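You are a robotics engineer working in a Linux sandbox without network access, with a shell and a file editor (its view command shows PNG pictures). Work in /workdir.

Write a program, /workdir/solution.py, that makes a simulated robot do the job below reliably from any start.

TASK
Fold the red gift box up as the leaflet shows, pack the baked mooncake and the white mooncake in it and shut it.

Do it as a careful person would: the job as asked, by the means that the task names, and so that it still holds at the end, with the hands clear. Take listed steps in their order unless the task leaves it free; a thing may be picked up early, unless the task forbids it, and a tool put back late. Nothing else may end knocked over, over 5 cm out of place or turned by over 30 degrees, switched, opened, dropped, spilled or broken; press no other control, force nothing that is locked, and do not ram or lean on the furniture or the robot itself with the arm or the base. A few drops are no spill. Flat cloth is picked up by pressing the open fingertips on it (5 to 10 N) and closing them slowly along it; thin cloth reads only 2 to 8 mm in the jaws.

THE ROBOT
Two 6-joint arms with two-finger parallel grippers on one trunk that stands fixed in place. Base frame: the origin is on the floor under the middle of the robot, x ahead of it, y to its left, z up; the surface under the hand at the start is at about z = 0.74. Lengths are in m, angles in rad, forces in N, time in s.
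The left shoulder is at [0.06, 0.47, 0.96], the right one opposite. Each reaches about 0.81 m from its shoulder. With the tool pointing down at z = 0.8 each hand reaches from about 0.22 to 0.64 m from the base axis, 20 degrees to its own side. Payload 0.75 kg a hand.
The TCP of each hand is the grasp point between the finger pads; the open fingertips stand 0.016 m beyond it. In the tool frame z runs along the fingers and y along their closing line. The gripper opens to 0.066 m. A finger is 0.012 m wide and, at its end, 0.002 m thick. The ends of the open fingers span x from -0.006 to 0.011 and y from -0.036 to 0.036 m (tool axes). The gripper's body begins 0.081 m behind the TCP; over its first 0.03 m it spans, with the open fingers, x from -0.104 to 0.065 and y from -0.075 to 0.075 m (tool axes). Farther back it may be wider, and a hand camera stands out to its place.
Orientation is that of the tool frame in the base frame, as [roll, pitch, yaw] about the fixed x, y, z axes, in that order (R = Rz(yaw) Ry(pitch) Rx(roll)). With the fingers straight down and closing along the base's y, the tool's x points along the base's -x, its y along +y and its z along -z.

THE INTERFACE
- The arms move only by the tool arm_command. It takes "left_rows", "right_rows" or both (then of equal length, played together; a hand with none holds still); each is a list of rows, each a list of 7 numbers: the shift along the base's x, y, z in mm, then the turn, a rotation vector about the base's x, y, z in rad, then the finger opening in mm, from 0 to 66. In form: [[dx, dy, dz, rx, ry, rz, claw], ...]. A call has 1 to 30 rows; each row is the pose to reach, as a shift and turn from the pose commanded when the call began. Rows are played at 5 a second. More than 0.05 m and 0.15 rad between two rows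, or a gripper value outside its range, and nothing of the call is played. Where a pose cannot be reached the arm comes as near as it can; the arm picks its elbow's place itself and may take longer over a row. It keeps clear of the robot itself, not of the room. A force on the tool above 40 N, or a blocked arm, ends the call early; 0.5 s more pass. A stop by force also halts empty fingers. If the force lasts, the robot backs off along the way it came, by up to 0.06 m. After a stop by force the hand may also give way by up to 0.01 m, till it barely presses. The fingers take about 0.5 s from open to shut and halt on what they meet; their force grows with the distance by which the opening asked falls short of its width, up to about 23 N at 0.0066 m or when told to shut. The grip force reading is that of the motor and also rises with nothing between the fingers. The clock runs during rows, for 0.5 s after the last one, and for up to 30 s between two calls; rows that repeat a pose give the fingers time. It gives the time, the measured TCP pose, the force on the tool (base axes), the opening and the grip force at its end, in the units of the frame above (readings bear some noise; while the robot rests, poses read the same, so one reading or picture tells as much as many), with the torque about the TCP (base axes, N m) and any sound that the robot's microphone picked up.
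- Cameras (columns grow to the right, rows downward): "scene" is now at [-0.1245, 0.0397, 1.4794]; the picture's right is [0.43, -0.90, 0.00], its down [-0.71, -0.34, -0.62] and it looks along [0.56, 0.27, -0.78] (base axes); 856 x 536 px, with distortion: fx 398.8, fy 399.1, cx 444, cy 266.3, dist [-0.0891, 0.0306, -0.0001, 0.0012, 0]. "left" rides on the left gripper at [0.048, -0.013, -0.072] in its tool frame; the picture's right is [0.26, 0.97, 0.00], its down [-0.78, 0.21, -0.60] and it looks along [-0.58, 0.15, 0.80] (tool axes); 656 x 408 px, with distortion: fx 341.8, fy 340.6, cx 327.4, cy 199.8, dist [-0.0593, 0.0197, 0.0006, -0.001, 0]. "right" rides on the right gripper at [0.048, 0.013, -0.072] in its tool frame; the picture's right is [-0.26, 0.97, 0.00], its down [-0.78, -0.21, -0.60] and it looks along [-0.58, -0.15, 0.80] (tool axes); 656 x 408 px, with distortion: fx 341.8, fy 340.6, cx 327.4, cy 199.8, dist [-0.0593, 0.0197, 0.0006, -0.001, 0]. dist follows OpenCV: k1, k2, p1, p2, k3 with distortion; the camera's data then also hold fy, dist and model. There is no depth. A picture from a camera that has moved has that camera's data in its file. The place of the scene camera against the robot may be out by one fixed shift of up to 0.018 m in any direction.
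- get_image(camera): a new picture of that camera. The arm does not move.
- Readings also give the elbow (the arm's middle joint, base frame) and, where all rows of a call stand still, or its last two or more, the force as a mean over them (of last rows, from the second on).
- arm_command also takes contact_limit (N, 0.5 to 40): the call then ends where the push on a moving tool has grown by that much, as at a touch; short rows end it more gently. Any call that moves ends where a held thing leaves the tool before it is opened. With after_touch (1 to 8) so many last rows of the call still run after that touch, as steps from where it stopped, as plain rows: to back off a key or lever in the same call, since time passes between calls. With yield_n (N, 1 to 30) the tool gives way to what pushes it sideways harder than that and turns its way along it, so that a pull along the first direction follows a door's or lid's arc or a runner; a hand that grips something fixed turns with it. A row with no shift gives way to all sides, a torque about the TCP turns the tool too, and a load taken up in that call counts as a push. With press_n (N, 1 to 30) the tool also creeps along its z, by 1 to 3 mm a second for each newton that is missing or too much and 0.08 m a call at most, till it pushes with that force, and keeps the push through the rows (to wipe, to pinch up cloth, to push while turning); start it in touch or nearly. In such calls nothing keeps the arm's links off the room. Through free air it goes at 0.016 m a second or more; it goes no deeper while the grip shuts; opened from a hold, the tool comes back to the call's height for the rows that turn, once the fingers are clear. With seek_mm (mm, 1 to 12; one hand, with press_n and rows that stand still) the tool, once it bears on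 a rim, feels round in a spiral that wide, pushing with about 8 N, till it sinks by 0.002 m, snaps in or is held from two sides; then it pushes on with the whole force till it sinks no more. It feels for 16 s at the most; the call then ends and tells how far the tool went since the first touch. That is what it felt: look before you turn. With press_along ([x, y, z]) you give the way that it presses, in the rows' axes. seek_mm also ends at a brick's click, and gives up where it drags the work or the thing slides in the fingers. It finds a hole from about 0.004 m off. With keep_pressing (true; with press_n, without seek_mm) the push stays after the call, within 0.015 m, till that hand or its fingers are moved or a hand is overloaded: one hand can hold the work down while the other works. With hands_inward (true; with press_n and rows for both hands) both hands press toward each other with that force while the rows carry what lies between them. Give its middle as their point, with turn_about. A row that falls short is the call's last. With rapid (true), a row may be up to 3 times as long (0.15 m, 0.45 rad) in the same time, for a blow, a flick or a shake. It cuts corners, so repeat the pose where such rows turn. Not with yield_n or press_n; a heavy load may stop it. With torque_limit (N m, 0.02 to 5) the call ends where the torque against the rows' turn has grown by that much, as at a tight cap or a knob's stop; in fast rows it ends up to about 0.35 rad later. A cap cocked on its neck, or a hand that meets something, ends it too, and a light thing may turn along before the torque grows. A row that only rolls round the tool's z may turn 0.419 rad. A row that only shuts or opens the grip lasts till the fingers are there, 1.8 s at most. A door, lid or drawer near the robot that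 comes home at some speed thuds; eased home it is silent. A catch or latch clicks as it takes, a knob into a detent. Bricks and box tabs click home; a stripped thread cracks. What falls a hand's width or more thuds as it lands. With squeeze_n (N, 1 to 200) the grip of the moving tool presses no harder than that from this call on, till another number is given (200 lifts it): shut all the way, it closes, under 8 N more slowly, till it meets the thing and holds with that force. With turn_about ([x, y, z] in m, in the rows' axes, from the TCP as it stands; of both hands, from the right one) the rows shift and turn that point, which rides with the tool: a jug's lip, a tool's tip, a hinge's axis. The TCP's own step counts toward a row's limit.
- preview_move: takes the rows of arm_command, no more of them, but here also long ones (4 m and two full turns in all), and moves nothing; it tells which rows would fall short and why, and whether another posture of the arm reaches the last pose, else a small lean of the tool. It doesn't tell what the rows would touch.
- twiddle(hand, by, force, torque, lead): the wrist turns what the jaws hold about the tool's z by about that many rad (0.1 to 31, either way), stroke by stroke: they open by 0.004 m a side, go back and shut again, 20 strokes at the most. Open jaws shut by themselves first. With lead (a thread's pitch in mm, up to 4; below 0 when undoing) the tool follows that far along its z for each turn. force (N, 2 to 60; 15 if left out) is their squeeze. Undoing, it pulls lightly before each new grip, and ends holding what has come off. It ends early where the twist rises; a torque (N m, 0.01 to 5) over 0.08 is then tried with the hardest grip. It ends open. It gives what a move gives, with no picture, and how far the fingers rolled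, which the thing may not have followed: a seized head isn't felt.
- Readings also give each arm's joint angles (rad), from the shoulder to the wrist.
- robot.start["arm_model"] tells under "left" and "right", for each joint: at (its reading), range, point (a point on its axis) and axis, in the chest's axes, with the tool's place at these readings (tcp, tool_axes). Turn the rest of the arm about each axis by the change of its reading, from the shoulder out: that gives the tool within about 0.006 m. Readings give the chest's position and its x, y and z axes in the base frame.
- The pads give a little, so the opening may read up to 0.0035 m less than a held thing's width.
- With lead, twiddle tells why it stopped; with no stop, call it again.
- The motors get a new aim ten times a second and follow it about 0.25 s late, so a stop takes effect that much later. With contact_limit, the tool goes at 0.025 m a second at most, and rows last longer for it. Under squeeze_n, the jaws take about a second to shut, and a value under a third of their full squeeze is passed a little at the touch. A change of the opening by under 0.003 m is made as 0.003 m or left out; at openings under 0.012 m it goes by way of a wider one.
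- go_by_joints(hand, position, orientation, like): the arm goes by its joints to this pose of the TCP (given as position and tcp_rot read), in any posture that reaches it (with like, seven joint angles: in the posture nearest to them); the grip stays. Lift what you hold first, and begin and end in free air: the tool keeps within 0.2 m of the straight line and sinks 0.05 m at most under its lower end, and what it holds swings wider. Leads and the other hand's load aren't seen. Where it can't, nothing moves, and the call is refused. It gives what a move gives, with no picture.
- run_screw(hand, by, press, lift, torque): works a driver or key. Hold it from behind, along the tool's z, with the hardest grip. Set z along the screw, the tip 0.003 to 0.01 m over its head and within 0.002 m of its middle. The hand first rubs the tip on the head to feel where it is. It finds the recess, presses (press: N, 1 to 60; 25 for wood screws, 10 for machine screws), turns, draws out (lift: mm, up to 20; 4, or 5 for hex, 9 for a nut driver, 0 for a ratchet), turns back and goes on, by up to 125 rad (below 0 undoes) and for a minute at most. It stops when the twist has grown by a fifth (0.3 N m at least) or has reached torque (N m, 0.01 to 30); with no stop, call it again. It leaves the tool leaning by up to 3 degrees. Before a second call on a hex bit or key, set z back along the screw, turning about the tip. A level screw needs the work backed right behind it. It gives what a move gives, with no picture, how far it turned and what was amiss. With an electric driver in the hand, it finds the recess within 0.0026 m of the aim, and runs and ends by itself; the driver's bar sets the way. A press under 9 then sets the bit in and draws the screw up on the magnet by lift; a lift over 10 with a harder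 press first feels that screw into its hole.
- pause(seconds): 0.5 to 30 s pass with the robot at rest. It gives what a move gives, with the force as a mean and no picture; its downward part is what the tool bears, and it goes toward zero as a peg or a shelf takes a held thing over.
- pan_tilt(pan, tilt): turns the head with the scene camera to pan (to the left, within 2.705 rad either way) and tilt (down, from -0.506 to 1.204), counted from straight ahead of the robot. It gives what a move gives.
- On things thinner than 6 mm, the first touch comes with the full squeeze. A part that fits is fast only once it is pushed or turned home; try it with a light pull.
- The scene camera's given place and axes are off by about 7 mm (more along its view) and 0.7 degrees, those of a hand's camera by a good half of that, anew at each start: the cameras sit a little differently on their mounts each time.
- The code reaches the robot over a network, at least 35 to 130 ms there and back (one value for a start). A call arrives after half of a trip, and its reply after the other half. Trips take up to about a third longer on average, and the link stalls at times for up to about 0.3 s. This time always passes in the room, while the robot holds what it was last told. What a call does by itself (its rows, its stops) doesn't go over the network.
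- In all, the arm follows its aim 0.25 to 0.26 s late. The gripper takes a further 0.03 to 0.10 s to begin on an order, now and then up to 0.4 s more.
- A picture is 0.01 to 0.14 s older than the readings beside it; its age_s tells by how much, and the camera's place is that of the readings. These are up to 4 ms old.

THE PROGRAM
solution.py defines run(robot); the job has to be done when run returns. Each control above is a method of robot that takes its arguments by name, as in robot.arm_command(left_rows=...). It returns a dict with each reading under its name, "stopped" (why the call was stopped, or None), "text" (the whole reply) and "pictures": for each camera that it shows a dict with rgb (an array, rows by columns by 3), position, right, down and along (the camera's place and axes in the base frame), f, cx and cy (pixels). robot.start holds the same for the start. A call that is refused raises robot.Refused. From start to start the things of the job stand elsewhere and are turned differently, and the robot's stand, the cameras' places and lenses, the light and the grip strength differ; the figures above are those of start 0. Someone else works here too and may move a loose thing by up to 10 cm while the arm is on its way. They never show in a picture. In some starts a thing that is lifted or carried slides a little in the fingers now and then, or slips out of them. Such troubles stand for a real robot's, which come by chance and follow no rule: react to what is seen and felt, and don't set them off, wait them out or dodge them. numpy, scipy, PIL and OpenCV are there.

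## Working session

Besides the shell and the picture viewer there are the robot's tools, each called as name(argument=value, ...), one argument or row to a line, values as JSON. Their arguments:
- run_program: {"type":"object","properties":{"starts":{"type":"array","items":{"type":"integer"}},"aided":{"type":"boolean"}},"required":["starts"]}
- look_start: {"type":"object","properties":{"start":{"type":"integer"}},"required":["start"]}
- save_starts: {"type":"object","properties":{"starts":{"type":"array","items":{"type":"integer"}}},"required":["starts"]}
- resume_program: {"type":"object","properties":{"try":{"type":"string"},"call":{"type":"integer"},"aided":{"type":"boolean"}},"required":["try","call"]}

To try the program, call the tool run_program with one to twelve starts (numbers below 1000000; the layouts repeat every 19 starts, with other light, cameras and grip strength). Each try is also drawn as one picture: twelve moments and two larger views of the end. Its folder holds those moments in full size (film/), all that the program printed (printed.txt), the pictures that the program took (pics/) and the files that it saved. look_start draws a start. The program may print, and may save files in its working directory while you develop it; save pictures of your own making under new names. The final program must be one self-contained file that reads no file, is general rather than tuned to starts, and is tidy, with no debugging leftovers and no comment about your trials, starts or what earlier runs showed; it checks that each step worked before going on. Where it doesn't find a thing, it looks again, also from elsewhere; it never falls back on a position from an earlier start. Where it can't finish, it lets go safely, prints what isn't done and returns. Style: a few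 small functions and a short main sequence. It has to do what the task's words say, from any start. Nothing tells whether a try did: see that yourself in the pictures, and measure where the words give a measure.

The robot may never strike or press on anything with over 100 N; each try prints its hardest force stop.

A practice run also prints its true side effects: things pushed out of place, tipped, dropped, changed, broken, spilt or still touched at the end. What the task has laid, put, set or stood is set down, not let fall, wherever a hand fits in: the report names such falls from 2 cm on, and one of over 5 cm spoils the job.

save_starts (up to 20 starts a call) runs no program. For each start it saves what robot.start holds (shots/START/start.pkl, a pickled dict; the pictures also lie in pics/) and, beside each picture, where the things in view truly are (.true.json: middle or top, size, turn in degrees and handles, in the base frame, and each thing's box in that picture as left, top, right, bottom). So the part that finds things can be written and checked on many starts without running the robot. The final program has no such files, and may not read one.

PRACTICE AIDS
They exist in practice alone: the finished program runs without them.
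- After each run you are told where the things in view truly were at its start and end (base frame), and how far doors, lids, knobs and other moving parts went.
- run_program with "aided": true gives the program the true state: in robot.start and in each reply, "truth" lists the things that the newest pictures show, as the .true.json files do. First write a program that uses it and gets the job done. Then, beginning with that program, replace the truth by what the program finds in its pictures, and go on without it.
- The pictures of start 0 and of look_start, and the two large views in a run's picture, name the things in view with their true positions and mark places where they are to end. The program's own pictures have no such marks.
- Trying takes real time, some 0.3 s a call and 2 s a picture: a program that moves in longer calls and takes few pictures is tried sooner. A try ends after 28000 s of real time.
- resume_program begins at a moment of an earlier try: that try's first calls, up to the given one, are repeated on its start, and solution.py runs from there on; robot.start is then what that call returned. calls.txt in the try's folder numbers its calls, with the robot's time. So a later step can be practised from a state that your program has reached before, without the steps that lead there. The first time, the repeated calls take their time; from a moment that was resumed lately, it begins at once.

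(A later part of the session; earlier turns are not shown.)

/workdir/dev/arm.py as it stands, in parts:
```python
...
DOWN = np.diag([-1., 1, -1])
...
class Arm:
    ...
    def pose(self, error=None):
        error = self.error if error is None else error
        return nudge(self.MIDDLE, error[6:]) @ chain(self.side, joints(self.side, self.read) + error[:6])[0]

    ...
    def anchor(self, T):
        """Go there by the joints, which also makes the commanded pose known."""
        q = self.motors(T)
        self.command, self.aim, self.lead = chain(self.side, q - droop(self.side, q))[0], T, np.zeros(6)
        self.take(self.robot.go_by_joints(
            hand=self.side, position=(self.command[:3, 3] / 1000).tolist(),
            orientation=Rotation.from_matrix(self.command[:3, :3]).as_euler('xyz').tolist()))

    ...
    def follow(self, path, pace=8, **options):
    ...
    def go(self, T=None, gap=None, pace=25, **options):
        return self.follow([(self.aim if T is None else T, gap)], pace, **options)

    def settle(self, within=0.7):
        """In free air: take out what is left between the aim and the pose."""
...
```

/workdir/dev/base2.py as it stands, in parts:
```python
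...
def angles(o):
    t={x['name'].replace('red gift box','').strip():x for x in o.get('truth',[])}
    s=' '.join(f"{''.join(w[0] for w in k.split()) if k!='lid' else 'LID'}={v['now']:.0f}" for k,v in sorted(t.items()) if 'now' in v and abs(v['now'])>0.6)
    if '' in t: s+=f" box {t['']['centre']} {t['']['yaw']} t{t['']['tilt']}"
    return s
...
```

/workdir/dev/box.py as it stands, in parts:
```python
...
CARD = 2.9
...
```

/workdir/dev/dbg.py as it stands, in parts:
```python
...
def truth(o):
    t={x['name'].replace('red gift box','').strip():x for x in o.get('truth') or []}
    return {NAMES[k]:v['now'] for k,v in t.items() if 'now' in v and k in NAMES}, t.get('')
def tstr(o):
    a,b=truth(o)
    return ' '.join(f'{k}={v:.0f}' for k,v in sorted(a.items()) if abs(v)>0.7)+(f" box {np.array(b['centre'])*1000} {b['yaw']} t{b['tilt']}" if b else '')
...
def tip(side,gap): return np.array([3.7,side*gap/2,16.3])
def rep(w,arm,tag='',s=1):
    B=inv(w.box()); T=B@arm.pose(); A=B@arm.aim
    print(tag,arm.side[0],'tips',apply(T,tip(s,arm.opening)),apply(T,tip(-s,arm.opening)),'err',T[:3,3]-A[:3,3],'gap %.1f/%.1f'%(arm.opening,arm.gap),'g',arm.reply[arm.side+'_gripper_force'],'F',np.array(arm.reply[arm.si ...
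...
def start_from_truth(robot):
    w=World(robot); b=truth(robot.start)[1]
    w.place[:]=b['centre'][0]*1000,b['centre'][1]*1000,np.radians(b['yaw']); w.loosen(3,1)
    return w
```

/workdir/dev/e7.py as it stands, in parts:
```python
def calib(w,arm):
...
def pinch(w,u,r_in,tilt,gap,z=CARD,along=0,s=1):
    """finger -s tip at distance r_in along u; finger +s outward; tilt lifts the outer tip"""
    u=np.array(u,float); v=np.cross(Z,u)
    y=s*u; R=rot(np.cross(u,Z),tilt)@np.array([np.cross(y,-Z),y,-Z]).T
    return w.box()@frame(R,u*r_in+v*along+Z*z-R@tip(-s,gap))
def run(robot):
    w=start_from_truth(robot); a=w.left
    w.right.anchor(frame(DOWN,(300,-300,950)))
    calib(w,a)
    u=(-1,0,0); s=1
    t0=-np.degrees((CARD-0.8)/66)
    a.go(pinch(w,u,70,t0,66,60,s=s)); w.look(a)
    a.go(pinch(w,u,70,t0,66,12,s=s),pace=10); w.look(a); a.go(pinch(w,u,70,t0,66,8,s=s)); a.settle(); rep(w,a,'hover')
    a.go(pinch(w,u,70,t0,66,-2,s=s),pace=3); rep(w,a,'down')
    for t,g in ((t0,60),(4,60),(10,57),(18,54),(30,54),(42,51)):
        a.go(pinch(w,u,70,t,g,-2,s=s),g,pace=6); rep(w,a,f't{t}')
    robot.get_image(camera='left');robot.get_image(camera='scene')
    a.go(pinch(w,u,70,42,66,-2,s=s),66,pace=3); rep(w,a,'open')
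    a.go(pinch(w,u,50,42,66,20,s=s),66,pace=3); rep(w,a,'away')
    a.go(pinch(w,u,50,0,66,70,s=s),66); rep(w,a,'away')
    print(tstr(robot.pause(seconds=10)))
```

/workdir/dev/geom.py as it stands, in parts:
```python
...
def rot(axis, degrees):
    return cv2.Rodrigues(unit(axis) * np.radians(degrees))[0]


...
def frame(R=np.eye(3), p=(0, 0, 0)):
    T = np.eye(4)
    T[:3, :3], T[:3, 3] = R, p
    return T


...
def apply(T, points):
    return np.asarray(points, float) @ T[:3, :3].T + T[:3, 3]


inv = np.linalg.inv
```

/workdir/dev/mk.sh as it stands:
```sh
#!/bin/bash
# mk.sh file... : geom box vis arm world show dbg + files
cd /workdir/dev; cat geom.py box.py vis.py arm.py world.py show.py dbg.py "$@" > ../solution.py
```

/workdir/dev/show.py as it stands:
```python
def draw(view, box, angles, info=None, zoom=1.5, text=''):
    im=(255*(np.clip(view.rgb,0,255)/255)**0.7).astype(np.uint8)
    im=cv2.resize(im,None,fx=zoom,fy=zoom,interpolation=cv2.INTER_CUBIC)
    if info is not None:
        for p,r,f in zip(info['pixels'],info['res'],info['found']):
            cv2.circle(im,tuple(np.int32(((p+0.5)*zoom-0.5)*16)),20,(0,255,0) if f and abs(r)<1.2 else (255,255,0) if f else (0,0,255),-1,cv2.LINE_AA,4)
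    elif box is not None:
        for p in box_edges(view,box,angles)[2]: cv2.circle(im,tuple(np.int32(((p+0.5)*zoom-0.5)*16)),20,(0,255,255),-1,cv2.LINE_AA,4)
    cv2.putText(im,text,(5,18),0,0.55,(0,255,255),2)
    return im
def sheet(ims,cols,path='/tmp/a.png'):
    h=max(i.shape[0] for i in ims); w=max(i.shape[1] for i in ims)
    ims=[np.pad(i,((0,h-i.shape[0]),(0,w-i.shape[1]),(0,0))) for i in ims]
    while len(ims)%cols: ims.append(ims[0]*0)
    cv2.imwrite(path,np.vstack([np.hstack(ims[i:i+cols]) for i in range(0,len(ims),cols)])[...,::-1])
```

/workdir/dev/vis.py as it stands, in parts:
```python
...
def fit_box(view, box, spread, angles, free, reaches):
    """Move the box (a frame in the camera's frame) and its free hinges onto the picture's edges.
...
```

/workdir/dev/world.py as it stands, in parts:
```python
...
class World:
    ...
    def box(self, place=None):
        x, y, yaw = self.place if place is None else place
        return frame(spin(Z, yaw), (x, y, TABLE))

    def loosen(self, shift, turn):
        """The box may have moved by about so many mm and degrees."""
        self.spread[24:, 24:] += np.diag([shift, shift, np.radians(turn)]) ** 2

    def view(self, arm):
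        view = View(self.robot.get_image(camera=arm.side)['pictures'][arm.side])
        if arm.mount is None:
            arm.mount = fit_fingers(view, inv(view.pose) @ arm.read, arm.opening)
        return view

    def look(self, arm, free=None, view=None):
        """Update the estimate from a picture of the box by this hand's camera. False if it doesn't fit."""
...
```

run_program(
  starts=[15],
  aided=true,
)

```text
start 15: the program ran to its end; ended at 52 s after 35 calls; force stops 0; side effects: none; picture: runs/017_start15/film.png
truly, at the start (base frame, m): red gift box middle [0.422, 0.168, 0.741], turned -74.0 degrees; baked mooncake middle [0.483, -0.116, 0.755], turned 177.0 degrees; red gift box inside top [0.423, 0.168, 0.743], turned -74.0 degrees; white mooncake middle [0.385, -0.075, 0.755], turned 59.0 degrees; red gift box right front ear middle [0.377, 0.043, 0.741], turned to -0.0 degrees (shut 90.0, open 0.0); red gift box left side middle [0.391, 0.271, 0.741], turned to -0.0 degrees (shut 90.0, open 0.0); red gift box left front ear middle [0.317, 0.249, 0.741], turned to -0.0 degrees (shut 90.0, open 0.0); red gift box left back ear middle [0.465, 0.292, 0.741], turned to 0.0 degrees (shut 90.0, open 0.0); red gift box right side middle [0.452, 0.065, 0.741], turned to -0.0 degrees (shut 90.0, open 0.0); red gift box front wall middle [0.347, 0.146, 0.741], turned to -0.0 degrees (shut 90.0, open 0.0); red gift box back wall middle [0.496, 0.19, 0.741], turned to -0.0 degrees (shut 90.0, open 0.0); red gift box wall top middle [0.32, 0.138, 0.741], turned to -0.0 degrees (shut 90.0, open 0.0); red gift box left lid wing middle [0.54, 0.301, 0.741], turned to 0.0 degrees (shut 90.0, open 0.0); red gift box inner wall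 middle [0.292, 0.13, 0.741], turned to -0.0 degrees (shut 90.0, open 0.0); red gift box right back ear middle [0.525, 0.087, 0.741], turned to 0.0 degrees (shut 90.0, open 0.0); red gift box lid middle [0.565, 0.21, 0.741], turned to -0.0 degrees (shut 90.0, open 0.0)
truly, at the end (base frame, m): red gift box middle [0.427, 0.162, 0.741], turned -73.0 degrees; baked mooncake middle [0.483, -0.116, 0.755], turned 177.0 degrees; red gift box inside top [0.429, 0.162, 0.743], turned -73.0 degrees; white mooncake middle [0.385, -0.075, 0.755], turned 59.0 degrees; red gift box left side middle [0.396, 0.265, 0.742], turned to 0.3 degrees (shut 90.0, open 0.0); red gift box left front ear middle [0.322, 0.242, 0.742], turned to 0.0 degrees (shut 90.0, open 0.0); red gift box left back ear middle [0.47, 0.287, 0.742], turned to 0.1 degrees (shut 90.0, open 0.0); red gift box front wall middle [0.353, 0.14, 0.742], turned to 0.2 degrees (shut 90.0, open 0.0); red gift box back wall middle [0.501, 0.184, 0.742], turned to 0.0 degrees (shut 90.0, open 0.0); red gift box wall top middle [0.325, 0.131, 0.742], turned to 0.1 degrees (shut 90.0, open 0.0); red gift box left lid wing middle [0.545, 0.296, 0.742], turned to 0.0 degrees (shut 90.0, open 0.0); red gift box inner wall middle [0.298, 0.123, 0.742], turned to 0.0 degrees (shut 90.0, open 0.0); red gift box lid middle [0.57, 0.205, 0.742], turned to -0.0 degrees (shut 90.0, open 0.0); red gift box right side middle [0.458, 0.059, 0.742], turned to 0.0 degrees (shut 90.0, open 0.0); red gift box right front ear middle [0.384, 0.037, 0.742], turned to -0.0 degrees (shut 90.0, open 0.0); red gift box right back ear middle [0.532, 0.082, 0.742], turned to 0.1 degrees (shut 90.0, open 0.0)
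truly, parts that move: red gift box right front ear turns from 90 (shut) to 0 (open) degrees: -0 at the start, -0 to -0 on the way, -0 at the end; red gift box left side turns from 90 (shut) to 0 (open) degrees: -0 at the start, -0 to 14.1 on the way, 0.3 at the end; red gift box left front ear turns from 90 (shut) to 0 (open) degrees: -0 at the start, -0 to -0 on the way, 0 at the end; red gift box left back ear turns from 90 (shut) to 0 (open) degrees: 0 at the start, 0 to 0.1 on the way, 0.1 at the end; red gift box right side turns from 90 (shut) to 0 (open) degrees: -0 at the start, -0 to -0 on the way, 0 at the end; red gift box front wall turns from 90 (shut) to 0 (open) degrees: -0 at the start, -0 to 0.2 on the way, 0.2 at the end; red gift box back wall turns from 90 (shut) to 0 (open) degrees: -0 at the start, -0 to 0.2 on the way, 0 at the end; red gift box wall top turns from 90 (shut) to 0 (open) degrees: -0 at the start, -0 to 0.1 on the way, 0.1 at the end
look 1 l n 346 share 1.01 step [-8.  -4.2 -2.8] [-3.4 -2.5 -0.5] 
look 2 l n 260 share 0.95 step [-0.9  0.2 -0.8] [-0.1 -0.2 -0.3] 
look 3 l n 221 share 0.96 step [-0.4  0.6 -0.2] [ 0.  -0.  -0.1] 
look 4 l n 275 share 1.00 step [ 0.7 -0.5 -0.5] [-0.   0.1 -0. ] 
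look 5 l n 177 share 1.02 step [-0.4  0.2  0.1] [0.  0.1 0. ] 
look 6 l n 311 share 0.97 step [ 0.4 -0.1 -0.6] [0.  0.1 0.2] 
[ 0.5 -0.4  0.4 -1.4  3.8 -0.7] [12.5 -1.1 -0.8] [419.7 168.2] -73.513626216718
look 7 l n 168 share 0.96 step [-0.1 -0.2  0.4] [-0.  -0.  -0.1] 
look 8 l n 136 share 0.99 step [-0.2  0.5  0.6] [-0.1 -0.  -0. ] 
hover l tips [-135.5    0.4    6.2] [-69.5   0.5   8.2] err [0.5 0.4 0.2] gap 66.1/66.0 g 0.1 F [ 4.  -3.4 -2.5]  |  box [422. 168. 741.] -74.0 t0
down l tips [-135.3   -0.    -0.2] [-69.9  -0.1   2.3] err [ 0.3 -0.1  4.1] gap 65.5/66.0 g 0.0 F [-4.2  2.2 12. ]  |  box [422. 168. 741.] -74.0 t0
t-1.8230475299617102 l tips [-130.7    1.9    0.4] [-69.5   2.    2.6] err [-0.2  1.9  4.5] gap 61.2/60.0 g 5.1 F [-6.9  5.4 10.6]  |  box [424. 168. 741.] -74.0 t0
t4 l tips [-129.5    2.5    6.2] [-68.4   2.6   2.6] err [0.8 2.5 4.3] gap 61.2/60.0 g 4.8 F [-4.9  5.  10. ]  | side-=7 box [425. 167. 741.] -73.0 t0
t10 l tips [-127.1    2.8   12.7] [-69.3   3.1   2.7] err [-0.2  2.9  4.8] gap 58.6/57.0 g 4.4 F [-6.2  5.3 11.3]  | side-=14 box [426. 166. 741.] -73.0 t0
t18 l tips [-121.5    2.9   19.3] [-70.9   3.3   3.3] err [-0.7  3.   5. ] gap 53.1/54.0 g 0.1 F [-3.5  5.2  8.6]  |  box [426. 164. 741.] -73.0 t0
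t30 l tips [-116.3    3.3   30.3] [-70.5   3.8   4. ] err [-0.1  3.4  5.7] gap 52.8/54.0 g 0.1 F [-4.9  5.6  7.3]  |  box [426. 164. 741.] -73.0 t0
t42 l tips [-109.4    3.6   39.6] [-70.    4.1   4.4] err [-0.8  3.7  7. ] gap 52.8/51.0 g 0.0 F [-4.8  5.8  9.6]  |  box [426. 164. 741.] -73.0 t0
open l tips [-116.9    3.6   47.9] [-67.8   4.2   4.6] err [2.1 3.8 6.3] gap 65.5/66.0 g 0.2 F [ 6.6 -4.8  2.4]  |  box [428. 162. 741.] -73.0 t0
away l tips [-99.1  -0.4  64.5] [-49.7  -0.2  20.5] err [ 0.1 -0.3  0.5] gap 66.1/66.0 g 0.1 F [-5.7  6.2  2.1]  |  box [427. 162. 741.] -73.0 t0
away l tips [-115.6   -0.    70.7] [-49.5  -0.2  70.4] err [ 0.5 -0.2  0.5] gap 66.1/66.0 g 0.2 F [ 4.  -5.3 -1.8]  |  box [427. 162. 741.] -73.0 t0
 box [427. 162. 741.] -73.0 t0
```

```bash
cd /workdir; python3 - <<'E'
s=open('dev/e7.py').read()
s=s[:s.index("def run(robot)")]
open('dev/x1.py','w').write(s)
open('dev/e8.py','w').write('''
def push(w,u,r,z,tilt,gap=66,along=0,s=1):
    u=np.array(u,float); v=np.cross(Z,u)
    y=s*u; R=rot(np.cross(u,Z),tilt)@np.array([np.cross(y,-Z),y,-Z]).T
    return w.box()@frame(R,u*r+v*along+Z*z-R@tip(s,gap))
def run(robot):
    w=start_from_truth(robot); a=w.left; b=w.right
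    b.anchor(frame(DOWN,(300,-300,950)))
    calib(w,a)
    a.go(frame(DOWN,(380,380,900)))
    RR=rot(Z,57)@rot(Y,-45)@DOWN
    for z,R in ((130,rot(Z,57)@rot(Y,-25)@DOWN),(90,rot(Z,57)@rot(Y,-35)@rot(Z,40)@DOWN),(50,RR)):
        b.go(frame(R,apply(w.box(),(90 if z>60 else 65,-20,z))-R@tip(0,0))); w.look(b); b.aim=b.pose()
    b.go(frame(RR,apply(w.box(),(65,-20,25))-RR@tip(0,0)),0)
    b.go(frame(RR,apply(w.box(),(65,-20,-10))-RR@tip(0,0)),0,pace=5); rep(w,b,'hold')
    u=(-1,0,0); t=-20
    a.go(push(w,u,140,40,t),66); w.loosen(2,1); w.look(a)
    a.go(push(w,u,138,5,t),66,pace=8); a.settle(); w.look(a); rep(w,a,'hover')
    a.go(push(w,u,136,0,t),pace=3); rep(w,a,'down')
    a.go(push(w,u,127,0,t),pace=3); rep(w,a,'push')
    def arc(th,r=50.5-4): return push(w,u,81.5+r*np.cos(np.radians(th)),0.5+r*np.sin(np.radians(th)),t)
    a.follow([(arc(th),None) for th in (5,10,15)],3); rep(w,a,'15')
    a.follow([(arc(th),None) for th in (22,30)],4); rep(w,a,'30')
    a.follow([(arc(th,44),None) for th in (40,50)],4); rep(w,a,'50')
    a.follow([(arc(th,40),None) for th in (60,70)],4); rep(w,a,'70')
    a.follow([(arc(th,36),None) for th in (80,90)],4); rep(w,a,'90')
    a.follow([(arc(th,36),None) for th in (75,60,45,30)],8); rep(w,a,'back')
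    robot.get_image(camera='scene');print(tstr(robot.pause(seconds=10)))
    a.follow([(arc(th,40),None) for th in (45,60,75,90,105,120)],8); rep(w,a,'120')
    a.follow([(arc(th,40),None) for th in (105,90,75,60,45,30)],8); rep(w,a,'back')
    a.follow([(arc(th,44),None) for th in (45,60,75,90,105,120,135)],8); rep(w,a,'135')
    a.follow([(arc(th,44),None) for th in (120,105,90,75,60,45,30)],8); rep(w,a,'back')
    robot.get_image(camera='scene');print(tstr(robot.pause(seconds=20)))
''')
E
dev/mk.sh x1.py e8.py
```

```text
(no output)
```

run_program(
  starts=[15],
  aided=true,
)

```text
start 15: the program ran to its end; ended at 97 s after 45 calls; force stops 0; side effects: gift box is still touched; picture: runs/018_start15/film.png
truly, at the start (base frame, m): red gift box middle [0.422, 0.168, 0.741], turned -74.0 degrees; baked mooncake middle [0.483, -0.116, 0.755], turned 177.0 degrees; red gift box inside top [0.423, 0.168, 0.743], turned -74.0 degrees; white mooncake middle [0.385, -0.075, 0.755], turned 59.0 degrees; red gift box right front ear middle [0.377, 0.043, 0.741], turned to -0.0 degrees (shut 90.0, open 0.0); red gift box left side middle [0.391, 0.271, 0.741], turned to -0.0 degrees (shut 90.0, open 0.0); red gift box left front ear middle [0.317, 0.249, 0.741], turned to -0.0 degrees (shut 90.0, open 0.0); red gift box left back ear middle [0.465, 0.292, 0.741], turned to 0.0 degrees (shut 90.0, open 0.0); red gift box right side middle [0.452, 0.065, 0.741], turned to -0.0 degrees (shut 90.0, open 0.0); red gift box front wall middle [0.347, 0.146, 0.741], turned to -0.0 degrees (shut 90.0, open 0.0); red gift box back wall middle [0.496, 0.19, 0.741], turned to -0.0 degrees (shut 90.0, open 0.0); red gift box wall top middle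 [0.32, 0.138, 0.741], turned to -0.0 degrees (shut 90.0, open 0.0); red gift box left lid wing middle [0.54, 0.301, 0.741], turned to 0.0 degrees (shut 90.0, open 0.0); red gift box inner wall middle [0.292, 0.13, 0.741], turned to -0.0 degrees (shut 90.0, open 0.0); red gift box right back ear middle [0.525, 0.087, 0.741], turned to 0.0 degrees (shut 90.0, open 0.0); red gift box lid middle [0.565, 0.21, 0.741], turned to -0.0 degrees (shut 90.0, open 0.0)
truly, at the end (base frame, m): red gift box middle [0.422, 0.168, 0.741], turned -74.0 degrees; baked mooncake middle [0.483, -0.116, 0.755], turned 177.0 degrees; red gift box inside top [0.424, 0.168, 0.743], turned -74.0 degrees; white mooncake middle [0.385, -0.075, 0.755], turned 59.0 degrees; red gift box left side middle [0.392, 0.271, 0.742], turned to 1.3 degrees (shut 90.0, open 0.0); red gift box right side middle [0.452, 0.065, 0.741], turned to 0.0 degrees (shut 90.0, open 0.0); red gift box right front ear middle [0.378, 0.043, 0.742], turned to 0.0 degrees (shut 90.0, open 0.0); red gift box front wall middle [0.348, 0.146, 0.741], turned to 0.0 degrees (shut 90.0, open 0.0); red gift box left back ear middle [0.466, 0.292, 0.742], turned to 0.0 degrees (shut 90.0, open 0.0); red gift box left front ear middle [0.318, 0.249, 0.742], turned to -0.0 degrees (shut 90.0, open 0.0); red gift box wall top middle [0.32, 0.138, 0.742], turned to -0.0 degrees (shut 90.0, open 0.0); red gift box right back ear middle [0.526, 0.087, 0.742], turned to 0.0 degrees (shut 90.0, open 0.0); red gift box back wall middle [0.496, 0.19, 0.741], turned to 0.0 degrees (shut 90.0, open 0.0); red gift box inner wall middle [0.293, 0.13, 0.742], turned to -0.0 degrees (shut 90.0, open 0.0); red gift box left lid wing middle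 [0.541, 0.301, 0.742], turned to -0.0 degrees (shut 90.0, open 0.0); red gift box right lid wing middle [0.594, 0.12, 0.741], turned to 0.0 degrees (shut 90.0, open 0.0)
truly, parts that move: red gift box right front ear turns from 90 (shut) to 0 (open) degrees: -0 at the start, -0 to -0 on the way, 0 at the end; red gift box left side turns from 90 (shut) to 0 (open) degrees: -0 at the start, -0 to 1.3 on the way, 1.3 at the end; red gift box left front ear turns from 90 (shut) to 0 (open) degrees: -0 at the start, -0 to -0 on the way, -0 at the end; red gift box left back ear turns from 90 (shut) to 0 (open) degrees: 0 at the start, 0 to 0 on the way, 0 at the end; red gift box right side turns from 90 (shut) to 0 (open) degrees: -0 at the start, -0 to -0 on the way, 0 at the end; red gift box front wall turns from 90 (shut) to 0 (open) degrees: -0 at the start, -0 to -0 on the way, 0 at the end; red gift box back wall turns from 90 (shut) to 0 (open) degrees: -0 at the start, -0 to -0 on the way, 0 at the end; red gift box wall top turns from 90 (shut) to 0 (open) degrees: -0 at the start, -0 to -0 on the way, -0 at the end
hare 0.96 step [-4.9 -1.9 -0.7] [ 0.2 -1.   1.6] 
look 8 r n 295 share 0.99 step [-0.1  1.1  1. ] [0. 0. 0.] 
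look 9 r n 278 share 0.92 step [ 0.  -0.1  0.4] [-0.1 -0.1 -0.1] 
hold r tips [ 58.5 -13.2   7. ] [ 58.5 -13.2   7. ] err [-6.1  6.4 16.6] gap 0.0/0.0 g 21.7 F [-2.7 -5.7  7.9]  |  box [422. 168. 741.] -74.0 t0
look 10 l n 219 share 0.99 step [ 0.5  0.1 -0. ] [ 0.1 -0.   0. ] 
look 11 l n 176 share 0.99 step [-0.6  0.2  0.5] [-0.1  0.  -0.1] 
hover l tips [-138.3   -0.1    5. ] [-76.2  -0.2  27.4] err [ 0.   0.1 -0.1] gap 66.1/66.0 g 0.1 F [ 1.2  0.2 -3.7]  |  box [422. 168. 741.] -74.0 t0
down l tips [-136.4   -0.5    0.4] [-74.3  -0.6  23.1] err [-0.4 -0.5  0.4] gap 66.1/66.0 g 0.0 F [-1.3  1.5  2.6]  |  box [422. 168. 741.] -74.0 t0
push l tips [-130.7   -1.2    0.2] [-68.6  -1.   22.7] err [-3.6 -1.1  0.2] gap 66.1/66.0 g 0.0 F [-7.8  9.   9.7]  |  box [422. 168. 741.] -74.0 t0
15 l tips [-125.6   -0.    13.2] [-63.5   0.1  35.7] err [0.9 0.  0.7] gap 66.1/66.0 g 0.0 F [-0.6  0.9 -3.1]  | side-=1 box [422. 168. 741.] -74.0 t0
30 l tips [-121.9    0.2   24.4] [-59.6   0.2  46.5] err [0.2 0.2 0.5] gap 66.1/66.0 g 0.0 F [-1.   1.8 -3.5]  | side-=1 box [422. 168. 741.] -74.0 t0
50 l tips [-109.8    0.5   34.8] [-47.6   0.2  57.4] err [0.1 0.4 0.6] gap 66.1/66.0 g 0.0 F [-0.2  0.5 -3.2]  | side-=1 box [422. 168. 741.] -74.0 t0
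70 l tips [-96.9  -0.8  38. ] [-34.7  -0.7  60.3] err [-1.6 -0.7 -0.2] gap 66.1/66.0 g 0.1 F [-4.8  2.7  1.4]  | side-=1 box [422. 168. 741.] -74.0 t0
90 l tips [-82.2   0.7  37.7] [-20.    0.7  60.1] err [-0.6  0.7  1.1] gap 66.1/66.0 g 0.0 F [-4.8  4.2  0.9]  | side-=1 box [422. 168. 741.] -74.0 t0
back l tips [-110.4   -0.5   19.8] [-48.4  -0.5  42.8] err [ 2.2 -0.5  1.5] gap 66.1/66.0 g 0.0 F [ 0.6 -1.   2.3]  | side-=1 box [422. 168. 741.] -74.0 t0
side-=1 box [422. 168. 741.] -74.0 t0
120 l tips [-61.7  -0.9  36. ] [ 0.4 -0.8 58.6] err [-0.2 -0.8  0.9] gap 66.1/66.0 g 0.0 F [-3.8  4.   0.9]  | side-=1 box [422. 168. 741.] -74.0 t0
back l tips [-114.7   -0.3   20.9] [-52.5  -0.6  43.3] err [ 1.6 -0.4  0.4] gap 66.1/66.0 g 0.1 F [ 1.4 -1.5  2.7]  | side-=1 box [422. 168. 741.] -74.0 t0
135 l tips [-51.3   0.4  32.6] [11.   0.5 54.8] err [-0.7  0.4  0.9] gap 66.1/66.0 g 0.1 F [-2.6  3.5  2. ]  | side-=1 box [422. 168. 741.] -74.0 t0
back l tips [-118.8   -0.2   24.4] [-56.8  -0.1  47.1] err [ 0.8 -0.2  1.9] gap 66.1/66.0 g 0.1 F [ 0.8 -1.1  1.9]  | side-=1 box [422. 168. 741.] -74.0 t0
side-=1 box [422. 168. 741.] -74.0 t0
```

```bash
cd /workdir; python3 - <<'E'
s=open('dev/e8.py').read()
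s=s[:s.index("    u=(-1,0,0); t=-20")]
open('dev/e9.py','w').write(s+'''
    u=(-1,0,0)
    global DEBUG
    DEBUG=lambda *a:None
    def st():
        T=inv(w.box())@a.pose(); p=apply(T,tip(1,66)); th=truth(a.reply)[0].get('side-',-9)
        return '(%.1f %.1f|%.1f)'%(-p[0],p[2],50.5*np.sin(np.radians(th)))
    def cam():
        v=w.view(a); f=fit_box(v,a.mount@inv(a.pose())@w.box(),np.diag([2,2,2,.005,.005,.005])**2,w.angles,{'side-':5},(14,8,5,3,3))
        p=apply(inv(f.box)@a.mount,tip(1,66)); return ' CAM[%.1f %.1f] F%s '%(-p[0],p[2],a.reply['left_wrist_force'])
    a.go(push(w,u,140,40,-10),66); w.loosen(2,1); w.look(a)
    for t,pre in ((0,3),(-12,3),(-25,3),(-12,7),(10,3)):
        if t>0: continue
        a.go(push(w,u,138,12,t),pace=8); w.loosen(1,.5); w.look(a); a.go(push(w,u,136,1.3,t),pace=3); a.settle(0.5); line=f't{t} pre{pre}: '+st()
        for r in np.linspace(133,132-pre,3): a.go(push(w,u,r,1.3,t),pace=1); line+=st()
        line+=cam()+'\\n   up '
        for z in (2.3,3.3,4.5,6,9,13):
            a.go(push(w,u,81.5+np.sqrt(50.5**2-z*z)-pre,z,t),pace=1); line+=st()
        print(line+cam())
        a.go(push(w,u,138,13,t),pace=8)
''')
E
dev/mk.sh x1.py e9.py
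```

```text
(no output)
```

run_program(
  starts=[15],
  aided=true,
)

```text
start 15: the program ran to its end; ended at 110 s after 100 calls; force stops 0; side effects: gift box is still touched; picture: runs/019_start15/film.png
truly, at the start (base frame, m): red gift box middle [0.422, 0.168, 0.741], turned -74.0 degrees; baked mooncake middle [0.483, -0.116, 0.755], turned 177.0 degrees; red gift box inside top [0.423, 0.168, 0.743], turned -74.0 degrees; white mooncake middle [0.385, -0.075, 0.755], turned 59.0 degrees; red gift box right front ear middle [0.377, 0.043, 0.741], turned to -0.0 degrees (shut 90.0, open 0.0); red gift box left side middle [0.391, 0.271, 0.741], turned to -0.0 degrees (shut 90.0, open 0.0); red gift box left front ear middle [0.317, 0.249, 0.741], turned to -0.0 degrees (shut 90.0, open 0.0); red gift box left back ear middle [0.465, 0.292, 0.741], turned to 0.0 degrees (shut 90.0, open 0.0); red gift box right side middle [0.452, 0.065, 0.741], turned to -0.0 degrees (shut 90.0, open 0.0); red gift box front wall middle [0.347, 0.146, 0.741], turned to -0.0 degrees (shut 90.0, open 0.0); red gift box back wall middle [0.496, 0.19, 0.741], turned to -0.0 degrees (shut 90.0, open 0.0); red gift box wall top middle [0.32, 0.138, 0.741], turned to -0.0 degrees (shut 90.0, open 0.0); red gift box left lid wing middle [0.54, 0.301, 0.741], turned to 0.0 degrees (shut 90.0, open 0.0); red gift box inner wall middle [0.292, 0.13, 0.741], turned to -0.0 degrees (shut 90.0, open 0.0); red gift box right back ear middle [0.525, 0.087, 0.741], turned to 0.0 degrees (shut 90.0, open 0.0); red gift box lid middle [0.565, 0.21, 0.741], turned to -0.0 degrees (shut 90.0, open 0.0)
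truly, at the end (base frame, m): red gift box middle [0.427, 0.157, 0.741], turned -76.0 degrees; baked mooncake middle [0.483, -0.116, 0.755], turned 177.0 degrees; red gift box inside top [0.429, 0.158, 0.743], turned -76.0 degrees; white mooncake middle [0.385, -0.075, 0.755], turned 59.0 degrees; red gift box left side middle [0.401, 0.261, 0.742], turned to 0.4 degrees (shut 90.0, open 0.0); red gift box right side middle [0.454, 0.053, 0.742], turned to 0.0 degrees (shut 90.0, open 0.0); red gift box front wall middle [0.352, 0.138, 0.741], turned to 0.0 degrees (shut 90.0, open 0.0); red gift box left back ear middle [0.475, 0.28, 0.742], turned to 0.0 degrees (shut 90.0, open 0.0); red gift box right front ear middle [0.379, 0.034, 0.742], turned to 0.0 degrees (shut 90.0, open 0.0); red gift box left front ear middle [0.326, 0.242, 0.742], turned to -0.0 degrees (shut 90.0, open 0.0); red gift box wall top middle [0.324, 0.131, 0.742], turned to -0.0 degrees (shut 90.0, open 0.0); red gift box back wall middle [0.502, 0.176, 0.741], turned to 0.0 degrees (shut 90.0, open 0.0); red gift box right back ear middle [0.528, 0.073, 0.742], turned to 0.0 degrees (shut 90.0, open 0.0); red gift box inner wall middle [0.297, 0.124, 0.742], turned to -0.0 degrees (shut 90.0, open 0.0); red gift box left lid wing middle [0.551, 0.286, 0.742], turned to -0.0 degrees (shut 90.0, open 0.0); red gift box lid middle [0.572, 0.194, 0.742], turned to -0.0 degrees (shut 90.0, open 0.0)
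truly, parts that move: red gift box right front ear turns from 90 (shut) to 0 (open) degrees: -0 at the start, -0 to -0 on the way, 0 at the end; red gift box left side turns from 90 (shut) to 0 (open) degrees: -0 at the start, -0 to 5.9 on the way, 0.4 at the end; red gift box left front ear turns from 90 (shut) to 0 (open) degrees: -0 at the start, -0 to -0 on the way, -0 at the end; red gift box left back ear turns from 90 (shut) to 0 (open) degrees: 0 at the start, 0 to 0 on the way, 0 at the end; red gift box right side turns from 90 (shut) to 0 (open) degrees: -0 at the start, -0 to -0 on the way, 0 at the end; red gift box front wall turns from 90 (shut) to 0 (open) degrees: -0 at the start, -0 to -0 on the way, 0 at the end; red gift box back wall turns from 90 (shut) to 0 (open) degrees: -0 at the start, -0 to 0.1 on the way, 0 at the end; red gift box wall top turns from 90 (shut) to 0 (open) degrees: -0 at the start, -0 to -0 on the way, -0 at the end
look 1 l n 345 share 1.01 step [-8.1 -4.  -3.2] [-3.4 -2.4 -0.5] 
look 2 l n 270 share 0.98 step [-0.6  0.7 -0.4] [-0.2 -0.2 -0.2] 
look 3 l n 222 share 0.95 step [-0.1  0.4  0.1] [-0.   0.1 -0.1] 
look 4 l n 279 share 1.00 step [ 1.3 -0.7 -0.7] [-0.   0.1 -0. ] 
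look 5 l n 176 share 1.02 step [-0.2  0.1  0.3] [0.1 0.1 0.1] 
look 6 l n 311 share 0.98 step [ 0.2 -0.1 -0.2] [0.1 0.1 0. ] 
[ 0.6 -0.4  0.4 -1.4  3.7 -0.5] [12.3 -1.5 -0.6] [419.7 168.3] -73.54444989778854
look 7 r n 275 share 0.99 step [-4.3 -1.7 -0.8] [ 0.2 -1.1  1.7] 
look 8 r n 295 share 1.00 step [-0.6  0.3  0.9] [0.2 0.  0. ] 
look 9 r n 283 share 0.93 step [ 0.8 -0.1  0.2] [-0.   0.1  0. ] 
hold r tips [ 58.8 -14.    6.9] [ 58.8 -14.    6.9] err [-5.8  5.6 16.6] gap 0.0/0.0 g 21.4 F [-2.7 -7.1  8.7]  |  box [422. 168. 741.] -74.0 t0
t0 pre3: (136.6 2.7|0.0)(134.1 2.7|0.0)(132.9 2.6|0.0)(131.8 2.6|0.0) CAM[136.6 0.8] F[-6.4, 7.6, 10.1] 
   up (127.7 3.0|0.0)(126.8 4.0|0.0)(126.5 4.4|0.0)(127.0 4.7|0.0)(126.2 6.6|0.0)(125.5 11.3|0.0) CAM[131.1 9.7] F[-0.5, 1.0, -3.8] 
t-12 pre3: (135.7 1.1|0.0)(135.3 0.1|0.0)(135.3 0.1|0.0)(135.2 0.2|0.0) CAM[135.9 1.2] F[-8.4, 7.7, 8.3] 
   up (130.7 1.4|0.1)(130.7 1.7|0.3)(130.3 2.8|1.4)(130.0 4.7|3.3)(128.4 8.5|0.9)(128.3 10.6|0.9) CAM[129.3 11.1] F[-0.9, 1.6, -4.6] 
t-25 pre3: (136.9 0.9|0.9)(136.8 0.8|0.9)(136.8 0.8|0.9)(136.5 0.8|0.9) CAM[137.3 1.0] F[-17.0, 13.6, 20.3] 
   up (129.5 3.0|0.9)(129.3 3.2|0.9)(129.3 3.3|0.8)(129.4 3.7|0.8)(127.1 7.3|0.5)(126.6 12.0|0.5) CAM[128.6 11.6] F[0.4, 1.2, -3.7] 
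t-12 pre7: (136.5 1.2|0.5)(133.8 0.6|0.5)(131.1 0.5|0.4)(131.0 0.4|0.4) CAM[131.3 1.3] F[-9.2, 8.9, 7.9] 
   up (129.1 0.8|0.5)(127.9 1.6|1.1)(127.8 2.3|1.8)(127.4 3.1|2.5)(127.2 5.8|5.2)(122.4 11.1|0.4) CAM[126.6 11.4] F[-2.0, 0.7, -3.7]
```

```bash
cd /workdir; tail -8 $(ls -d runs/*|tail -1)/printed.txt
```

```text
t0 pre3: (136.6 2.7|0.0)(134.1 2.7|0.0)(132.9 2.6|0.0)(131.8 2.6|0.0) CAM[136.6 0.8] F[-6.4, 7.6, 10.1] 
   up (127.7 3.0|0.0)(126.8 4.0|0.0)(126.5 4.4|0.0)(127.0 4.7|0.0)(126.2 6.6|0.0)(125.5 11.3|0.0) CAM[131.1 9.7] F[-0.5, 1.0, -3.8] 
t-12 pre3: (135.7 1.1|0.0)(135.3 0.1|0.0)(135.3 0.1|0.0)(135.2 0.2|0.0) CAM[135.9 1.2] F[-8.4, 7.7, 8.3] 
   up (130.7 1.4|0.1)(130.7 1.7|0.3)(130.3 2.8|1.4)(130.0 4.7|3.3)(128.4 8.5|0.9)(128.3 10.6|0.9) CAM[129.3 11.1] F[-0.9, 1.6, -4.6] 
t-25 pre3: (136.9 0.9|0.9)(136.8 0.8|0.9)(136.8 0.8|0.9)(136.5 0.8|0.9) CAM[137.3 1.0] F[-17.0, 13.6, 20.3] 
   up (129.5 3.0|0.9)(129.3 3.2|0.9)(129.3 3.3|0.8)(129.4 3.7|0.8)(127.1 7.3|0.5)(126.6 12.0|0.5) CAM[128.6 11.6] F[0.4, 1.2, -3.7] 
t-12 pre7: (136.5 1.2|0.5)(133.8 0.6|0.5)(131.1 0.5|0.4)(131.0 0.4|0.4) CAM[131.3 1.3] F[-9.2, 8.9, 7.9] 
   up (129.1 0.8|0.5)(127.9 1.6|1.1)(127.8 2.3|1.8)(127.4 3.1|2.5)(127.2 5.8|5.2)(122.4 11.1|0.4) CAM[126.6 11.4] F[-2.0, 0.7, -3.7] 
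```

```bash
cd /workdir; cat > dev/e10.py <<'E'
def run(robot):
    w=start_from_truth(robot); a=w.left
    w.right.anchor(frame(DOWN,(300,-300,950)))
    global DEBUG
    DEBUG=lambda *a:None
    calib(w,a)
    u=(-1,0,0); s=1
    t0=-np.degrees((CARD-0.8)/66)
    def st():
        T=inv(w.box())@a.pose(); p=apply(T,tip(1,a.opening));q=apply(T,tip(-1,a.opening)); A,b=truth(a.reply)
        return '(in %.1f %.1f out %.1f %.1f g%.1f %.1f b%.0f|%.1f)'%(-q[0],q[2],-p[0],p[2],a.opening,a.reply['left_gripper_force'],(np.array(b['centre'])*1000-w.box()[:3,3])@w.box()[:3,0],A.get('side-',-9))
    for depth,rate in ((-3,0.5),(-3,0.25),(-6,0.25)):
        a.go(pinch(w,u,68,t0,66,60,s=s),66); w.loosen(15,5); w.look(a,{'side-':10}); print(w.angles['side-'])
        if w.angles['side-']>5: break
        a.go(pinch(w,u,68,t0,66,10,s=s),pace=10); w.look(a); a.settle()
        a.go(pinch(w,u,68,t0,66,depth,s=s),pace=3); line=st()
        a.go(pinch(w,u,66.5,t0,62.9,depth,s=s),62.9,pace=8); line+=st()
        for t1,t2 in ((0,10),(10,20),(20,32),(32,44)):
            a.follow([(pinch(w,u,64-rate*t,t,62.9,depth,s=s),None) for t in np.arange(t1+2,t2+1,2)],8); line+='\n  '+st()
        print(line)
        a.follow([(pinch(w,u,64-rate*44,t,62.9,depth,s=s),None) for t in np.arange(40,-1,-4)],8); print('down',st())
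        a.go(None,66); a.go(pinch(w,u,68-rate*44,0,66,50,s=s)); print('up',st())
E
dev/mk.sh x1.py e10.py
```

```text
(no output)
```

run_program(
  starts=[15],
  aided=true,
)

```text
start 15: the program ran to its end; ended at 77 s after 56 calls; force stops 0; side effects: none; picture: runs/020_start15/film.png
truly, at the start (base frame, m): red gift box middle [0.422, 0.168, 0.741], turned -74.0 degrees; baked mooncake middle [0.483, -0.116, 0.755], turned 177.0 degrees; red gift box inside top [0.423, 0.168, 0.743], turned -74.0 degrees; white mooncake middle [0.385, -0.075, 0.755], turned 59.0 degrees; red gift box right front ear middle [0.377, 0.043, 0.741], turned to -0.0 degrees (shut 90.0, open 0.0); red gift box left side middle [0.391, 0.271, 0.741], turned to -0.0 degrees (shut 90.0, open 0.0); red gift box left front ear middle [0.317, 0.249, 0.741], turned to -0.0 degrees (shut 90.0, open 0.0); red gift box left back ear middle [0.465, 0.292, 0.741], turned to 0.0 degrees (shut 90.0, open 0.0); red gift box right side middle [0.452, 0.065, 0.741], turned to -0.0 degrees (shut 90.0, open 0.0); red gift box front wall middle [0.347, 0.146, 0.741], turned to -0.0 degrees (shut 90.0, open 0.0); red gift box back wall middle [0.496, 0.19, 0.741], turned to -0.0 degrees (shut 90.0, open 0.0); red gift box wall top middle [0.32, 0.138, 0.741], turned to -0.0 degrees (shut 90.0, open 0.0); red gift box left lid wing middle [0.54, 0.301, 0.741], turned to 0.0 degrees (shut 90.0, open 0.0); red gift box inner wall middle [0.292, 0.13, 0.741], turned to -0.0 degrees (shut 90.0, open 0.0); red gift box right back ear middle [0.525, 0.087, 0.741], turned to 0.0 degrees (shut 90.0, open 0.0); red gift box lid middle [0.565, 0.21, 0.741], turned to -0.0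 degrees (shut 90.0, open 0.0)
truly, at the end (base frame, m): red gift box middle [0.452, 0.122, 0.741], turned -72.0 degrees; baked mooncake middle [0.483, -0.116, 0.755], turned 177.0 degrees; red gift box inside top [0.454, 0.122, 0.743], turned -72.0 degrees; white mooncake middle [0.385, -0.075, 0.755], turned 59.0 degrees; red gift box left side middle [0.42, 0.224, 0.742], turned to 0.2 degrees (shut 90.0, open 0.0); red gift box left front ear middle [0.346, 0.2, 0.742], turned to 0.1 degrees (shut 90.0, open 0.0); red gift box left back ear middle [0.493, 0.247, 0.742], turned to 0.1 degrees (shut 90.0, open 0.0); red gift box front wall middle [0.379, 0.098, 0.742], turned to 0.1 degrees (shut 90.0, open 0.0); red gift box back wall middle [0.526, 0.145, 0.742], turned to 0.0 degrees (shut 90.0, open 0.0); red gift box wall top middle [0.351, 0.089, 0.742], turned to -0.0 degrees (shut 90.0, open 0.0); red gift box left lid wing middle [0.568, 0.257, 0.742], turned to 0.1 degrees (shut 90.0, open 0.0); red gift box inner wall middle [0.324, 0.081, 0.742], turned to 0.0 degrees (shut 90.0, open 0.0); red gift box lid middle [0.595, 0.167, 0.742], turned to -0.0 degrees (shut 90.0, open 0.0); red gift box right side middle [0.485, 0.019, 0.742], turned to 0.3 degrees (shut 90.0, open 0.0); red gift box right front ear middle [0.411, -0.004, 0.742], turned to 0.0 degrees (shut 90.0, open 0.0); red gift box right back ear middle [0.558, 0.043, 0.742], turned to 0.1 degrees (shut 90.0, open 0.0)
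truly, parts that move: red gift box right front ear turns from 90 (shut) to 0 (open) degrees: -0 at the start, -0 to -0 on the way, 0 at the end; red gift box left side turns from 90 (shut) to 0 (open) degrees: -0 at the start, -0.1 to 1 on the way, 0.2 at the end; red gift box left front ear turns from 90 (shut) to 0 (open) degrees: -0 at the start, -0 to 0.1 on the way, 0.1 at the end; red gift box left back ear turns from 90 (shut) to 0 (open) degrees: 0 at the start, 0 to 0.1 on the way, 0.1 at the end; red gift box right side turns from 90 (shut) to 0 (open) degrees: -0 at the start, -0 to 0.3 on the way, 0.3 at the end; red gift box front wall turns from 90 (shut) to 0 (open) degrees: -0 at the start, -0 to 0.1 on the way, 0.1 at the end; red gift box back wall turns from 90 (shut) to 0 (open) degrees: -0 at the start, -0 to 0.1 on the way, 0 at the end; red gift box wall top turns from 90 (shut) to 0 (open) degrees: -0 at the start, -0 to -0 on the way, -0 at the end
[ 0.6 -0.4  0.4 -1.5  3.8 -0.5] [12.5 -1.2 -0.9] [419.7 168.2] -73.56310173162761
-1.7085624121691787
(in 68.2 2.0 out 133.6 -0.3 g65.5 0.0 b3|0.1)(in 65.6 2.2 out 127.7 -0.1 g62.1 0.1 b4|0.0)
  (in 61.5 2.7 out 122.1 13.2 g61.5 0.1 b9|1.0)
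  (in 57.1 3.1 out 114.9 24.0 g61.5 0.1 b13|1.0)
  (in 52.1 3.8 out 104.2 36.5 g61.5 0.1 b17|1.0)
  (in 46.2 4.3 out 90.1 47.0 g61.2 0.0 b23|1.0)
down (in 42.3 3.0 out 105.2 2.7 g62.9 0.4 b27|-0.1)
up (in 46.8 49.0 out 112.6 48.8 g65.8 0.1 b26|-0.1)
-1.8981359924010746
(in 66.6 2.3 out 132.0 -0.3 g65.5 0.1 b2|0.1)(in 65.4 2.3 out 130.9 -0.2 g65.5 0.1 b3|0.1)
  (in 61.9 2.7 out 126.0 13.4 g65.0 0.0 b7|0.1)
  (in 59.0 3.3 out 119.8 25.3 g64.7 0.0 b9|0.1)
  (in 58.0 3.8 out 113.0 37.9 g64.7 0.0 b9|0.1)
  (in 55.6 4.5 out 101.8 49.4 g64.4 0.0 b12|0.1)
down (in 52.6 2.6 out 118.1 2.4 g65.5 0.0 b16|0.1)
up (in 58.0 50.3 out 123.8 50.3 g65.8 0.1 b16|0.1)
-2.4199102427949213
(in 66.0 2.1 out 131.4 -0.5 g65.5 0.1 b3|0.1)(in 63.8 2.3 out 129.1 -0.3 g65.3 0.2 b4|0.1)
  (in 60.3 2.4 out 124.4 13.1 g65.0 0.0 b7|0.1)
  (in 59.6 3.3 out 120.3 24.9 g64.4 0.1 b8|0.1)
  (in 58.1 3.5 out 112.6 37.8 g64.4 0.1 b9|0.1)
  (in 56.0 4.1 out 102.0 48.7 g64.1 0.0 b10|0.1)
down (in 51.1 2.7 out 116.6 2.1 g65.5 0.1 b16|0.2)
up (in 60.8 49.6 out 126.6 50.0 g65.8 0.1 b15|0.2)
```

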